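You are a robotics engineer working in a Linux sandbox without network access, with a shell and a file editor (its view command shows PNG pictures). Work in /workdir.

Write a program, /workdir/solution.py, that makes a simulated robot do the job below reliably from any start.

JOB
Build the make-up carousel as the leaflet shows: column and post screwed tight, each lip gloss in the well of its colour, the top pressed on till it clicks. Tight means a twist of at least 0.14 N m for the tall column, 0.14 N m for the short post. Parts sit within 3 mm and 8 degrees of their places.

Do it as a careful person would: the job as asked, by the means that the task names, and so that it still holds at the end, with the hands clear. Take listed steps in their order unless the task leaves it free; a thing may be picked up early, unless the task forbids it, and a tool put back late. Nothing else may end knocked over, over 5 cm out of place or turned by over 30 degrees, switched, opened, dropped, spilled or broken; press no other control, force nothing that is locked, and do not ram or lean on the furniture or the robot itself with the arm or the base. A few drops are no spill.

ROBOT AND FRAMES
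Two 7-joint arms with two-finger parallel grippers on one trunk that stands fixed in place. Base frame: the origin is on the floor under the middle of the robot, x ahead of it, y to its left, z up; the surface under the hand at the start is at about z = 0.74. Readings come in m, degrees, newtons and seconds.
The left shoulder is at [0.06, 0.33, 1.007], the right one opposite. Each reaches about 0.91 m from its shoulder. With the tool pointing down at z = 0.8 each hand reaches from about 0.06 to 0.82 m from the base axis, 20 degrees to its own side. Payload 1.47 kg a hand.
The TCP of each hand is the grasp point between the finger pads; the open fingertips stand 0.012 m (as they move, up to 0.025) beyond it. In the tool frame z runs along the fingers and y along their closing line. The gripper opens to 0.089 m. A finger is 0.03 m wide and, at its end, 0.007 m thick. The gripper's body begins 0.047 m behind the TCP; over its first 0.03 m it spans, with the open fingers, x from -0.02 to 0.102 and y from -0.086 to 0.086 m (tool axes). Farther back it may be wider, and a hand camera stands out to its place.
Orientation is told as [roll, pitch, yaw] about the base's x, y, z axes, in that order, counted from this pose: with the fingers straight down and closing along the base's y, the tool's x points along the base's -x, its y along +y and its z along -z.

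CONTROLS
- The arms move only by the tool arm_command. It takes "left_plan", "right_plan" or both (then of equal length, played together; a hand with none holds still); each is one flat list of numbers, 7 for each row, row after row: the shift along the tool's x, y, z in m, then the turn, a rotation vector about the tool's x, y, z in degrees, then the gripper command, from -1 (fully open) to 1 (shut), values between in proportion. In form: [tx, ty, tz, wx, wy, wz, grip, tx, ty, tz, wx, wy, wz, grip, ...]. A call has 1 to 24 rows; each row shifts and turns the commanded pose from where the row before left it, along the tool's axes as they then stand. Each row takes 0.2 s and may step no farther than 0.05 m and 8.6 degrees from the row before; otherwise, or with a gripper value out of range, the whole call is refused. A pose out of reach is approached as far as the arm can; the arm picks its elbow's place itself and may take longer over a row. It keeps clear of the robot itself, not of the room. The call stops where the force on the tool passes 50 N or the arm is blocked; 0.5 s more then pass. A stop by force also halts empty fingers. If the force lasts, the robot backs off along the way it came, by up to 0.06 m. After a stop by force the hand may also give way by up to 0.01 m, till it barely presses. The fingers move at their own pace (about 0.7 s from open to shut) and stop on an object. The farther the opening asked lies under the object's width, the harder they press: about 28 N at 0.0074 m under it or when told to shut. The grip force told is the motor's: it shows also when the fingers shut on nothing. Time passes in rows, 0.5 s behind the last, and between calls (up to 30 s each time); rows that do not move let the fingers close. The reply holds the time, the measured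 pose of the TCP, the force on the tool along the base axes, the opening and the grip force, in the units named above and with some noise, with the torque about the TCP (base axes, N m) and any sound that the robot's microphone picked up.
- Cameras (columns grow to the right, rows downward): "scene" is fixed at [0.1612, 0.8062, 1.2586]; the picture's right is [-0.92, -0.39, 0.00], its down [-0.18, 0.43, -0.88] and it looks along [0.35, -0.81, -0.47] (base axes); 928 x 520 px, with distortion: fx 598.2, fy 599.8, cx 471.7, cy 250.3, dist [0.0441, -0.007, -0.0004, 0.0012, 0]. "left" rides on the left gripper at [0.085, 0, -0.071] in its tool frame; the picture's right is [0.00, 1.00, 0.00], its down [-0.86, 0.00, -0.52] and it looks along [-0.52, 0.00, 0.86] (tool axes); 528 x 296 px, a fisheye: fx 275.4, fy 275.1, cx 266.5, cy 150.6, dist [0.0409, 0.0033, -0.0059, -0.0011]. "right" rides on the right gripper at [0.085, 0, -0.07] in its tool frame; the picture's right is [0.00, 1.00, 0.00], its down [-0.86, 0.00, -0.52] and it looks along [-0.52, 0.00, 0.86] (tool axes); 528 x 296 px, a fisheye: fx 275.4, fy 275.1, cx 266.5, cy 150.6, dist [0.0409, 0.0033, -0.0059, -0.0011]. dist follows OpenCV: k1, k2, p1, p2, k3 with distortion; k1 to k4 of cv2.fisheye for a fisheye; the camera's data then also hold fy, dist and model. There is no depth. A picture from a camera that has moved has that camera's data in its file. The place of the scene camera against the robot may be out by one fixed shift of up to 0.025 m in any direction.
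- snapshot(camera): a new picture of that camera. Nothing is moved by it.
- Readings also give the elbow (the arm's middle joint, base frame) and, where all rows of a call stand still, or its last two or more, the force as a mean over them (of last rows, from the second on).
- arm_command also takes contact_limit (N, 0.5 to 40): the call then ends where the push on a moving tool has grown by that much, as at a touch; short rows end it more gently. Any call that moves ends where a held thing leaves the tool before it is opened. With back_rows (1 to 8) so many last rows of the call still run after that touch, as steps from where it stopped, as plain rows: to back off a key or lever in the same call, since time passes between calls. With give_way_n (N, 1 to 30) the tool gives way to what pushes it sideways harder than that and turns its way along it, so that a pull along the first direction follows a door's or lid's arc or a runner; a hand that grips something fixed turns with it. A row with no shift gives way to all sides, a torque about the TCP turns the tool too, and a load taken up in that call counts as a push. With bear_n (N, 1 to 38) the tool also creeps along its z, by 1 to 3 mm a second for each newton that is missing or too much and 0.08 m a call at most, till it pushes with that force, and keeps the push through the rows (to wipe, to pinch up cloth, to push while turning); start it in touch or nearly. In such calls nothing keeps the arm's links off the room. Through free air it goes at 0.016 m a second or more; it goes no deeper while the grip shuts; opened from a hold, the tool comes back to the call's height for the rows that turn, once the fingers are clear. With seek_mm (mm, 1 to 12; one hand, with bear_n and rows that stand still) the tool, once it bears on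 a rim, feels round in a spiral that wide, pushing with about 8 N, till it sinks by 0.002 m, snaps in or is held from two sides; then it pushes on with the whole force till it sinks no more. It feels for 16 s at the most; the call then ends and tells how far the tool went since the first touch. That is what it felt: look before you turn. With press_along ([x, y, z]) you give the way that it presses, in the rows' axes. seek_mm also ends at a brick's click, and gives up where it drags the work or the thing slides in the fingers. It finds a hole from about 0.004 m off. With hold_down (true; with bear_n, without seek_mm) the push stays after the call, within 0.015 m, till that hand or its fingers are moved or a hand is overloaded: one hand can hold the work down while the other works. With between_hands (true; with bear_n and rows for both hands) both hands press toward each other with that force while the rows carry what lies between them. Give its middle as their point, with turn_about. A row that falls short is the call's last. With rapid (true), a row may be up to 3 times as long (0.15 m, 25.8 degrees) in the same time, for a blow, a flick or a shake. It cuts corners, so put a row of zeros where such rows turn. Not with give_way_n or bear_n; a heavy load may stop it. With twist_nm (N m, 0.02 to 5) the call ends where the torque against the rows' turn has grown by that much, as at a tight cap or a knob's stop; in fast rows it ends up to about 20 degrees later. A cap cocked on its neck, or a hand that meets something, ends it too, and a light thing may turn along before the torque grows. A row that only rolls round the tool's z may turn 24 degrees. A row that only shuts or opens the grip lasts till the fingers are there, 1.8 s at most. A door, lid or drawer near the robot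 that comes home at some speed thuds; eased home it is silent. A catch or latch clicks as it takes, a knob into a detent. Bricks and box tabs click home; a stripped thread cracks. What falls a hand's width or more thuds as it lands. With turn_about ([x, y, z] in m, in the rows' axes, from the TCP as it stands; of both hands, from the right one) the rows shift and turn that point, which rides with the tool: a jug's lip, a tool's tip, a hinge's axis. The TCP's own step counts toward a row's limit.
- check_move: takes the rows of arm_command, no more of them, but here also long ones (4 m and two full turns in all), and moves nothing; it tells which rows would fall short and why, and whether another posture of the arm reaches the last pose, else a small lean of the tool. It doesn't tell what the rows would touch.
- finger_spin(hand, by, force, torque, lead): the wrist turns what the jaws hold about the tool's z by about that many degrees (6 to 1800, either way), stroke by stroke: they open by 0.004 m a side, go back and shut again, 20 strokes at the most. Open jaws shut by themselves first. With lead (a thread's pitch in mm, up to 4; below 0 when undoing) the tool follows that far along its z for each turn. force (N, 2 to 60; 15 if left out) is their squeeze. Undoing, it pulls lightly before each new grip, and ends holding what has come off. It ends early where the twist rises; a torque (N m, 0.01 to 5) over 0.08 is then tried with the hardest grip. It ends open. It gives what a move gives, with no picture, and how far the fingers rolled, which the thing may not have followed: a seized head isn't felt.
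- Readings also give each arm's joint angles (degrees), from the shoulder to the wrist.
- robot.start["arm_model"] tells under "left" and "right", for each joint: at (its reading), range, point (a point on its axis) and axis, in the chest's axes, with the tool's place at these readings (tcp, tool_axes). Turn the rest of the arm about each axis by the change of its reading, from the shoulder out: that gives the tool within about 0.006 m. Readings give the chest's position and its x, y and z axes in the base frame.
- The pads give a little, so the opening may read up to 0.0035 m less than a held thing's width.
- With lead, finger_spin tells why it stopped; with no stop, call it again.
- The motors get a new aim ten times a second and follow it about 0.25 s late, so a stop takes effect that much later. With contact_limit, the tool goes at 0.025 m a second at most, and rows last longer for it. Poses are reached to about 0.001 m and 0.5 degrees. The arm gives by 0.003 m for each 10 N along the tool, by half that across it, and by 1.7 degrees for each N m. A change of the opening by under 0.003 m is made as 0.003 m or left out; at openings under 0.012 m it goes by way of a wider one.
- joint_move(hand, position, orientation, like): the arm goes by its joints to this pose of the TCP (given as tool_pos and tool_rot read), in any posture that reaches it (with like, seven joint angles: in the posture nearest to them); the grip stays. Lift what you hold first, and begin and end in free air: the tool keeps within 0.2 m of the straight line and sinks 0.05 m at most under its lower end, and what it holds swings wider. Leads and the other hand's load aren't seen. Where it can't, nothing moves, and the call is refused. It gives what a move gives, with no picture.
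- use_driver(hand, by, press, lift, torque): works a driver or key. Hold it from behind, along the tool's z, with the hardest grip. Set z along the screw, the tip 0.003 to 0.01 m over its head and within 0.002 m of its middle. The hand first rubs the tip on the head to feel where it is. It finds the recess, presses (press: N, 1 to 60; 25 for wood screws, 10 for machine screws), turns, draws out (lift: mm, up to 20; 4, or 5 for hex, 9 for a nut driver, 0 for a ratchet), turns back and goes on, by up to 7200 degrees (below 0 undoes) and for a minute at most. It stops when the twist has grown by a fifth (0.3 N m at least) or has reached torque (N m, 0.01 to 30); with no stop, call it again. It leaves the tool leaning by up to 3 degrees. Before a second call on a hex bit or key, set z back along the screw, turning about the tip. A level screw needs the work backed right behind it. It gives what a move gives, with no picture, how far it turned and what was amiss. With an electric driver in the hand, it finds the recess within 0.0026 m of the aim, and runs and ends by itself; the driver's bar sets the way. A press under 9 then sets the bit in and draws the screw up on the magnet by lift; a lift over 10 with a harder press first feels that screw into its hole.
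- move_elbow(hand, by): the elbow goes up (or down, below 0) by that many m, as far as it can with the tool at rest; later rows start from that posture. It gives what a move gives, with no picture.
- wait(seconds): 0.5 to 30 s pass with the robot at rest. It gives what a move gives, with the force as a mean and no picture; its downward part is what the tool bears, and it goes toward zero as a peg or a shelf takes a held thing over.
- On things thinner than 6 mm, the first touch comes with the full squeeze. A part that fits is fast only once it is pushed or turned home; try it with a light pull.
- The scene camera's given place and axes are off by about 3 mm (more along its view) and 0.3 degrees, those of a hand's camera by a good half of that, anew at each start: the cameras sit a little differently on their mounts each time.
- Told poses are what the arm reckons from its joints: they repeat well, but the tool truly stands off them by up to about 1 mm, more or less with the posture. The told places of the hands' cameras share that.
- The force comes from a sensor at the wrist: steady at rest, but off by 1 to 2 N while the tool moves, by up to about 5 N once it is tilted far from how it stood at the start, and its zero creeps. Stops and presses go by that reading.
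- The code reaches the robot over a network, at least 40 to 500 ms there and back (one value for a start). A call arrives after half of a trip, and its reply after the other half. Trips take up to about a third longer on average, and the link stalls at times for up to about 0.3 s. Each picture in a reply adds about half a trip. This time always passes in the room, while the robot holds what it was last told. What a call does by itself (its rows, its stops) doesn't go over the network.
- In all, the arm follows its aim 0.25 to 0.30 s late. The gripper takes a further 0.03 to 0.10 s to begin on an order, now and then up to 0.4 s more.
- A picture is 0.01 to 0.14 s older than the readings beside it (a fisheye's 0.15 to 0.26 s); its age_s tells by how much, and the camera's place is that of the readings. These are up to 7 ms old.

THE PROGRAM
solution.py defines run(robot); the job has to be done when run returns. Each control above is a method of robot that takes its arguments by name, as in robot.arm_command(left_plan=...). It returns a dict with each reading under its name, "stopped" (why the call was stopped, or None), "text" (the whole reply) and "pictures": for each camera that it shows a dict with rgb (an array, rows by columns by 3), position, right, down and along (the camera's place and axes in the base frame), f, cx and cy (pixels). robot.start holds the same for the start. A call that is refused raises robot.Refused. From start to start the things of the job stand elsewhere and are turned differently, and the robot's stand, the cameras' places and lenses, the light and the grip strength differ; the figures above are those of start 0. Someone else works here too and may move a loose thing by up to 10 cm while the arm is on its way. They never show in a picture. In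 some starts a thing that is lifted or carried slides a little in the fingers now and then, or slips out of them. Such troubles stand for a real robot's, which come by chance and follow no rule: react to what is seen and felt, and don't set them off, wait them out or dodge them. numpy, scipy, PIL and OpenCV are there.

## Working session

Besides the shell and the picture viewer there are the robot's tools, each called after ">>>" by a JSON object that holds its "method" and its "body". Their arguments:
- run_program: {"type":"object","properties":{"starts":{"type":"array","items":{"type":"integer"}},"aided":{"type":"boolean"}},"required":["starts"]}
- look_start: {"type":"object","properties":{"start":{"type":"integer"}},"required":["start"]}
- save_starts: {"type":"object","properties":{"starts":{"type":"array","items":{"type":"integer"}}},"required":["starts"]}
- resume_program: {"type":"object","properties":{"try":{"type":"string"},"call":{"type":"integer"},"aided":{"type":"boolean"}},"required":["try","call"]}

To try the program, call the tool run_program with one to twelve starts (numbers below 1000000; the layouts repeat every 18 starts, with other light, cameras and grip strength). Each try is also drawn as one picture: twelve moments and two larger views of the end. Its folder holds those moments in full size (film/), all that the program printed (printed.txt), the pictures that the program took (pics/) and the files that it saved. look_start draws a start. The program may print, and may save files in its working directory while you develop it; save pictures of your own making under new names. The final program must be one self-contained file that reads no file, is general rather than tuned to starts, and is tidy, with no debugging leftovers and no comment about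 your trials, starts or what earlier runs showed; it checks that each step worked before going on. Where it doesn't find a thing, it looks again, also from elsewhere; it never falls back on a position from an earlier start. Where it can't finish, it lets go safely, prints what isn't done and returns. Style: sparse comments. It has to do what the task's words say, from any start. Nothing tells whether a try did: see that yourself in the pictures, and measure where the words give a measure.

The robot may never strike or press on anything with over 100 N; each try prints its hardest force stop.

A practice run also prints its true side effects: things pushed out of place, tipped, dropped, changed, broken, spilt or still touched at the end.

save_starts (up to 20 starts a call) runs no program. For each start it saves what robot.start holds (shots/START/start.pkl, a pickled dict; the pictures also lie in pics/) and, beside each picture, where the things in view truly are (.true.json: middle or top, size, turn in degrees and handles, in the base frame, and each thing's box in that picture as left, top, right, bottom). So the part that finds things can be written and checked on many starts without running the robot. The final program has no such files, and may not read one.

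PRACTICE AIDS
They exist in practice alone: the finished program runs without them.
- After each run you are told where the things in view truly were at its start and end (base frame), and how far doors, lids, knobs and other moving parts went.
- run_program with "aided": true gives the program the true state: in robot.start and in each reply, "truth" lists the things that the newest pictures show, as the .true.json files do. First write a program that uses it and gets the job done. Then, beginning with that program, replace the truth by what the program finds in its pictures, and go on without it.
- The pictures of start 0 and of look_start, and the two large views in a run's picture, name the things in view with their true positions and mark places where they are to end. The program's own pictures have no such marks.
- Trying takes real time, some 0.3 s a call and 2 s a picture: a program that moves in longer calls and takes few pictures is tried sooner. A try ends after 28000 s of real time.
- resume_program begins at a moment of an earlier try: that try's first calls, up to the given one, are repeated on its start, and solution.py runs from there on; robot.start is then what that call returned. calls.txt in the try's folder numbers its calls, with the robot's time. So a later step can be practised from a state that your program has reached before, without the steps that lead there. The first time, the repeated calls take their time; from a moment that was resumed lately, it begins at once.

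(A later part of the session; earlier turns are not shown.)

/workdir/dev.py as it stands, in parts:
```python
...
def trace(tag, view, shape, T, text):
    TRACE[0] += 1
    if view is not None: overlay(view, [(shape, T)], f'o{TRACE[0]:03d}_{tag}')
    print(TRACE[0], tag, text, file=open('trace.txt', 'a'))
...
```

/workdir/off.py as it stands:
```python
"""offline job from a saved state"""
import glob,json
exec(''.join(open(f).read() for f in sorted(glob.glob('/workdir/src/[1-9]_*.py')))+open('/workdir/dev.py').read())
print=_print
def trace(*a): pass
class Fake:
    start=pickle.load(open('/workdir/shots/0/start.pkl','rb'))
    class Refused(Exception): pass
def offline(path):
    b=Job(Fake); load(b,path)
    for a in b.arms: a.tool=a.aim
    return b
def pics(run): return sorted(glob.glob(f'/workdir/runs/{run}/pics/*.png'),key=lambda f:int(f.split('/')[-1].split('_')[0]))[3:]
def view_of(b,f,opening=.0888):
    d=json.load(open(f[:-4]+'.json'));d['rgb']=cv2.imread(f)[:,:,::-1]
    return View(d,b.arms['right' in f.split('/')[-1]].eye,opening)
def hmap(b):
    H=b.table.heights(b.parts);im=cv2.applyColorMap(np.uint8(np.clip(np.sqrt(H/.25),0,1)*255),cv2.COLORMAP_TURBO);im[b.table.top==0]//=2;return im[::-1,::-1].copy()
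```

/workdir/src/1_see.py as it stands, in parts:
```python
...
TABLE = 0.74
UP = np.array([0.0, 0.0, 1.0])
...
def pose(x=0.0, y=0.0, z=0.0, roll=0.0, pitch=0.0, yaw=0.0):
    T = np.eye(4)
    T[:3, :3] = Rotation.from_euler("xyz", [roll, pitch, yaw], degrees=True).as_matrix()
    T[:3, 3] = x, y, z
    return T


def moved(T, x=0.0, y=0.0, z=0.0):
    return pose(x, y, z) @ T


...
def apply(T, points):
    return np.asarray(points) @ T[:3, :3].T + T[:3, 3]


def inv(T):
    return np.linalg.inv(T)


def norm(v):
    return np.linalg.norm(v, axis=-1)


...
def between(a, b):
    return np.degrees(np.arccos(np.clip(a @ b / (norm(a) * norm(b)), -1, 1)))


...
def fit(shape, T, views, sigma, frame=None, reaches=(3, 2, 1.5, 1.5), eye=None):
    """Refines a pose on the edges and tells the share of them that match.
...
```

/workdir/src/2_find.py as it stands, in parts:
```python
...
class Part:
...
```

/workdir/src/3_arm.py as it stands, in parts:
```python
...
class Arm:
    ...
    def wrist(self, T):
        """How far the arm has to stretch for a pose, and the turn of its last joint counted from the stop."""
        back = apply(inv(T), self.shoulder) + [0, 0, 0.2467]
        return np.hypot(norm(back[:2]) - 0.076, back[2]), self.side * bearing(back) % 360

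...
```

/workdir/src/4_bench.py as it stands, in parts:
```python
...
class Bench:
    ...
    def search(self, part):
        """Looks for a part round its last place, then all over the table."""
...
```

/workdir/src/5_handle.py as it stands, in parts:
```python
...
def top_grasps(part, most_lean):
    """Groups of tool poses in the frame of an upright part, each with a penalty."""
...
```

```bash
cd /workdir && cp -r src src_035 && cat > t_q6.py <<'E'
exec(open('off.py').read())
import ast
m=Fake.start['arm_model']['left']
print(json.dumps(m)[:1500])
b=offline('035_start12/state_0.pkl')
rows=[]
for f in glob.glob('runs/03[45]_*/log.txt'):
    for l in open(f):
        if 'arm_command' not in l: continue
        arm=b.arms['right_plan' in l]
        L=re.findall(r'\[[^\]]*\]',l)
        p,r,q=[np.array(ast.literal_eval(x)) for x in (L[0],L[1],L[4])]
        T=pose(*p,*r)@pose(pitch=180)
        back=apply(inv(T),arm.shoulder)+[0,0,.2467]
        st,roll=arm.wrist(T)
        w=apply(T,np.r_[back[:2]/norm(back[:2])*.076,-.2467]); line=w-arm.shoulder
        beta=np.degrees(np.arccos(np.clip((st**2+.35**2-.297**2)/(2*st*.35),-1,1)))
        side=np.cross(UP,line); fore=Rotation.from_rotvec(side/norm(side)*np.radians(beta)).apply(line)
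        rows.append((between(line,T[:3,2]),beta,between(fore,T[:3,2]),q[5],q[4],q[2],st,between(-UP,T[:3,2]),roll-180-q[6]))
R=np.array(rows);print(len(R))
lean=R[R[:,7]>20]
for r in lean[np.argsort(lean[:,3])][::len(lean)//28]: print(np.round(r,2))
print('min q6 upright',R[R[:,7]<20][:,3].min(), np.percentile((R[:,0]-R[:,1]-R[:,3])[R[:,7]<20],[1,50,99]))
E
python3 t_q6.py
```

```text
{"at": [40.97, -8.83, -12.15, 112.21, -1.9, 76.42, -150.61], "range": [[-175.0, 175.0], [-116.0, 118.0], [-175.0, 175.0], [-3.0, 181.0], [-175.0, 175.0], [-95.0, 178.0], [-175.0, 175.0]], "point": [[0.06, 0.33, 0.0], [0.06, 0.33, 0.0], [0.0261, 0.3595, 0.2895], [0.0716, 0.3346, 0.2974], [0.3787, 0.1644, 0.2923], [0.3787, 0.1644, 0.2923], [0.4449, 0.1271, 0.1953]], "axis": [[0.0, 0.0, -1.0], [0.6556, 0.7551, 0.0], [0.1159, -0.1006, -0.9882], [0.4839, 0.8745, -0.0323], [-0.8468, 0.4773, 0.2346], [0.491, 0.8712, -0.0001], [-0.0001, 0.0001, 1.0]], "slides": [false, false, false, false, false, false, false], "tcp": [0.445, 0.1271, 0.0455], "tool_axes": [[-1.0, 0.0004, -0.0001], [0.0004, 1.0, -0.0001], [0.0001, -0.0001, -1.0]]}
3149
[  66.6   42.    29.6  -66.6  -89.3  -61.1    0.4   30.1 -131.4]
[  68.    42.4   30.4  -65.4  -92.3  -60.5    0.4   30.7 -131.3]
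[  63.1   42.6   26.5  -62.6  -88.7  -57.1    0.4   30.9 -128. ]
[ 20.   47.2  30.  -46.3 -27.5 -65.2   0.4  51.8 -49.5]
[ 27.4  48.5  24.3 -42.5 -36.8 -70.2   0.4  51.8 -55.1]
[ 26.   48.7  24.5 -36.1  10.4 -13.    0.4  51.7  14.2]
[ 27.7  38.2  11.1 -23.4   1.8  10.8   0.5  51.8   2.3]
[ 40.4  45.   30.9  10.7 112.4  38.7   0.4  52.1  91.5]
[  48.1   49.4   39.3   17.4 -104.4  -43.8    0.4   52.2  -79.9]
[81.7 44.7 40.6 28.3 31.4 14.1  0.4 26.3 22.2]
[ 73.6  43.3  42.7  39.2 -68.2   5.7   0.4  37.7 -44.2]
[67.1 26.9 53.2 42.5 61.4 13.7  0.6 52.1 31.4]
[85.6 51.3 48.9 44.7 65.1 -7.4  0.3 38.4 45. ]
[ 89.   31.6  64.5  46.5 -19.5 -32.    0.5  37.8 -11.9]
[101.8  54.6  58.1  50.1  50.    7.2   0.3  37.9  36.8]
[108.2  48.2  67.5  56.2 -36.4 -12.7   0.4  38.4 -27.2]
[ 93.4  31.4  73.9  56.9 -37.8 -26.2   0.5  52.  -21.9]
[ 93.9  30.3  66.8  60.2  41.9 -14.8   0.5  25.9  23.5]
[113.6  48.1  72.9  62.1 -35.4 -12.4   0.4  38.3 -27.4]
[100.2  29.3  78.7  66.9 -39.4 -10.7   0.6  44.7 -22.2]
[102.   22.2  83.8  68.5 -18.7 -22.    0.6  38.3  -9.6]
[98.2 28.5 80.  71.1 50.5  5.5  0.6 51.8 26.6]
[104.9  19.5  88.7  72.6  -6.5 -32.    0.6  37.9  -3.3]
[111.9  46.   76.9  74.4  51.6 -15.8   0.4  51.7  38. ]
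[120.5  38.6  90.6  76.7 -30.8 -20.1   0.5  51.8 -23.2]
[117.5  46.4  82.3  78.3  48.3 -17.6   0.4  51.7  37.5]
[118.7  36.1  85.8  79.5  35.6 -20.1   0.5  37.8  25.3]
[124.3  35.7  92.   84.9  33.3 -21.1   0.5  37.8  24.9]
[127.7  33.3 100.2  87.9  27.9   9.5   0.5  52.   21. ]
[133.9  21.8 114.2 102.1 -20.9  -3.3   0.6  51.9 -13.8]
min q6 upright -94.9 [ 5.  12.7 13.1]
```

```bash
cd /workdir && cat > t_gauge.py <<'E'
exec(open('off.py').read())
for s in (8,9,10,11,12,13):
    run=f'035_start{s}'; b=offline(run+'/state_19.pkl'); P=pics(run)
    log=open(f'runs/{run}/log.txt').read().split('\n')
    snaps=[i for i,l in enumerate(log) if ' snapshot ' in l]
    own=sorted(glob.glob(f'runs/{run}/pics/*.png'),key=lambda f:int(f.split('/')[-1].split('_')[0]))
    own=[f for f in own if int(f.split('/')[-1].split('_')[0])>0]
    if s==8: print(len(snaps),len(own),own[:5])
    seen=set()
    for f in own:
        n=int(f.split('/')[-1].split('_')[0])
        if n in seen: continue
        seen.add(n)
    print(s,len(seen),len(snaps))
E
python3 t_gauge.py; ls runs/035_start13/pics | head -8; ls runs/035_start13/pics | tail -4
```

```text
107 107 ['runs/035_start8/pics/008_left.png', 'runs/035_start8/pics/010_left.png', 'runs/035_start8/pics/013_left.png', 'runs/035_start8/pics/015_left.png', 'runs/035_start8/pics/019_right.png']
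8 107 107
9 103 103
10 123 123
11 123 123
12 104 104
13 107 107
000_left.json
000_left.png
000_right.json
000_right.png
000_scene.json
000_scene.png
008_left.json
008_left.png
698_right.json
698_right.png
716_right.json
716_right.png
```

```bash
cd /workdir && cat > t_gauge.py <<'E'
exec(open('off.py').read())
import ast
def held_views(run,b):
    log=open(f'runs/{run}/log.txt').read().split('\n')
    own=[f for f in sorted(glob.glob(f'runs/{run}/pics/*.png'),key=lambda f:int(f.split('/')[-1].split('_')[0])) if int(f.split('/')[-1].split('_')[0])>0]
    snaps=[i for i,l in enumerate(log) if ' snapshot ' in l]
    for i,f in zip(snaps,own):
        m=re.search(r'\] (0\.\d+) \[',log[i-1])
        if m: yield f,float(m[1])
def gauge2(part,T,view):
    out=[]
    for drop in (0,.005,.01,.015,.02):
        seen,share=fit(part.shape,moved(T,z=-drop),[view],(.2,.2,5,.2,.2,1),reaches=(5,3,2,1.5))
        out.append((round(1e3*(T-seen)[2,3],1),round(share,2)))
    return out
for s in (8,10,11,13):
    run=f'035_start{s}'; b=offline(run+'/state_19.pkl')
    for f,w in held_views(run,b):
        v=view_of(b,f,w)
        if .024<w<.0252 and v.tool[2,2]<-.999:
            for kind in ('post','column'):
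                p=Part(kind,np.eye(4)); G=next(top_grasps(p,0))[1][0]; T=v.tool@inv(G)
                z=T[2,3]-TABLE
                if (kind=='post' and (abs(z)<.003 or .175<z<.2)) or (kind=='column' and (.005<z<.011 or .07<z<.09)):
                    print(s,f[-13:],kind,round(z,3),[tuple(map(float,o)) for o in gauge2(p,T,v)])
E
python3 t_gauge.py
```

```text
8 160_right.png column 0.007 [(-3.6, 0.28999999165534973), (-3.5, 0.28999999165534973), (13.8, 0.11999999731779099), (15.4, 0.10999999940395355), (21.7, 0.10000000149011612)]
8 165_right.png column 0.079 [(-1.6, 0.6000000238418579), (-1.6, 0.6100000143051147), (15.2, 0.3400000035762787), (16.2, 0.33000001311302185), (16.2, 0.3400000035762787)]
8 491_right.png post -0.0 [(-1.6, 0.3199999928474426), (-1.1, 0.09000000357627869), (9.5, 0.019999999552965164), (17.4, 0.009999999776482582), (18.3, 0.009999999776482582)]
8 495_right.png post 0.187 [(1.8, 0.3700000047683716), (1.9, 0.3700000047683716), (9.9, 0.09000000357627869), (15.7, 0.10999999940395355), (19.0, 0.10000000149011612)]
10 060_right.png post 0.001 [(-1.9, 0.09000000357627869), (4.3, 0.17000000178813934), (4.4, 0.1599999964237213), (16.4, 0.15000000596046448), (19.9, 0.1899999976158142)]
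10 173_right.png column 0.007 [(-1.2, 0.3799999952316284), (-1.2, 0.4099999964237213), (10.0, 0.20000000298023224), (17.2, 0.17000000178813934), (19.9, 0.1599999964237213)]
10 177_right.png column 0.08 [(-0.8, 0.6399999856948853), (-0.8, 0.6499999761581421), (14.9, 0.3700000047683716), (15.0, 0.3799999952316284), (15.3, 0.3499999940395355)]
10 487_right.png post 0.001 [(-3.5, 0.17000000178813934), (4.5, 0.18000000715255737), (4.6, 0.1899999976158142), (18.5, 0.10999999940395355), (22.9, 0.23999999463558197)]
10 500_right.png post 0.003 [(-1.0, 0.11999999731779099), (5.6, 0.11999999731779099), (5.7, 0.11999999731779099), (17.7, 0.07000000029802322), (21.1, 0.1599999964237213)]
10 525_right.png post -0.0 [(-0.9, 0.3199999928474426), (-0.9, 0.3199999928474426), (13.6, 0.05000000074505806), (14.5, 0.05999999865889549), (23.1, 0.05000000074505806)]
10 530_right.png post 0.185 [(-0.8, 0.3700000047683716), (-0.7, 0.3499999940395355), (11.1, 0.05999999865889549), (19.3, 0.11999999731779099), (19.3, 0.11999999731779099)]
11 178_right.png column 0.007 [(-1.6, 0.38999998569488525), (-1.5, 0.3700000047683716), (10.3, 0.1899999976158142), (19.1, 0.18000000715255737), (19.9, 0.17000000178813934)]
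11 183_right.png column 0.08 [(-1.1, 0.5299999713897705), (-1.1, 0.5299999713897705), (15.5, 0.27000001072883606), (15.5, 0.2800000011920929), (15.8, 0.27000001072883606)]
11 489_right.png post 0.0 [(2.3, 0.09000000357627869), (7.0, 0.05000000074505806), (13.2, 0.07000000029802322), (15.4, 0.07999999821186066), (26.9, 0.14000000059604645)]
11 515_right.png post -0.0 [(-0.3, 0.33000001311302185), (-0.3, 0.3499999940395355), (10.7, 0.029999999329447746), (15.0, 0.05999999865889549), (20.2, 0.019999999552965164)]
11 520_right.png post 0.185 [(-0.2, 0.3100000023841858), (-0.2, 0.3100000023841858), (12.0, 0.029999999329447746), (17.8, 0.09000000357627869), (17.8, 0.09000000357627869)]
13 131_right.png column 0.008 [(-0.6, 0.3400000035762787), (-0.6, 0.3400000035762787), (10.4, 0.1899999976158142), (15.2, 0.15000000596046448), (19.5, 0.14000000059604645)]
13 136_right.png column 0.08 [(-0.2, 0.5899999737739563), (-0.2, 0.5899999737739563), (12.4, 0.36000001430511475), (16.6, 0.36000001430511475), (17.0, 0.3799999952316284)]
13 408_right.png post -0.001 [(-1.8, 0.23999999463558197), (5.6, 0.029999999329447746), (10.2, 0.019999999552965164), (16.2, 0.019999999552965164), (22.0, 0.019999999552965164)]
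13 413_right.png post 0.185 [(9.7, 0.15000000596046448), (9.7, 0.18000000715255737), (9.8, 0.17000000178813934), (19.1, 0.3199999928474426), (19.2, 0.3400000035762787)]
13 554_right.png post -0.001 [(0.7, 0.1599999964237213), (0.8, 0.15000000596046448), (10.2, 0.029999999329447746), (11.4, 0.05000000074505806), (21.4, 0.019999999552965164)]
13 559_right.png post 0.185 [(0.9, 0.3400000035762787), (7.5, 0.18000000715255737), (7.5, 0.18000000715255737), (14.0, 0.1599999964237213), (20.6, 0.11999999731779099)]
```

```bash
cd /workdir && python3 - <<'E'
import glob,re,collections,numpy as np
D=collections.defaultdict(list)
for f in glob.glob('runs/035_*/trace.txt'):
    L=open(f).read().split('\n')
    for i,l in enumerate(L[:-3]):
        if ' took ' in l and 'gauge' in L[i+1]:
            a,b=[re.match(r'\d+ gauge (.*?) (\d\.\d\d) (\S+)',x) for x in (L[i-1],L[i+1])]
            k='gloss' if 'gloss' in a[1] else a[1]
            D[k].append((float(a[2]),float(a[3]),float(b[2]),float(b[3])))
for k,v in D.items():
    v=np.array(v);d=v[:,3]-v[:,1]
    print(f"{k:11} n{len(v)} share {v[:,0].min():.2f} {v[:,2].min():.2f} ref {v[:,1].min():.1f}..{v[:,1].max():.1f} hover {v[:,3].min():.1f}..{v[:,3].max():.1f} diff {d.min():.1f}..{d.max():.1f}")
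E
```

```text
ring        n12 share 0.92 0.90 ref -1.4..0.1 hover -1.4..0.2 diff -0.1..0.1
large deck  n6 share 0.72 0.71 ref -0.5..0.2 hover -0.5..0.2 diff -0.1..0.1
column      n6 share 0.17 0.51 ref -1.8..-0.4 hover -1.0..-0.0 diff 0.0..1.1
divider     n25 share 0.64 0.53 ref -1.8..0.9 hover -2.5..2.8 diff -1.9..2.6
pot         n24 share 0.43 0.28 ref -0.7..0.5 hover -2.0..0.1 diff -1.5..0.2
small deck  n6 share 0.71 0.61 ref -0.3..0.0 hover -0.4..0.0 diff -0.2..0.1
post        n7 share 0.10 0.15 ref -1.0..1.4 hover -1.1..10.7 diff -0.1..11.1
gloss       n24 share 0.38 0.17 ref -1.0..1.6 hover -2.4..0.8 diff -2.0..0.2
top         n6 share 0.79 0.79 ref -1.3..-0.2 hover -1.3..-0.0 diff -0.3..0.3
```

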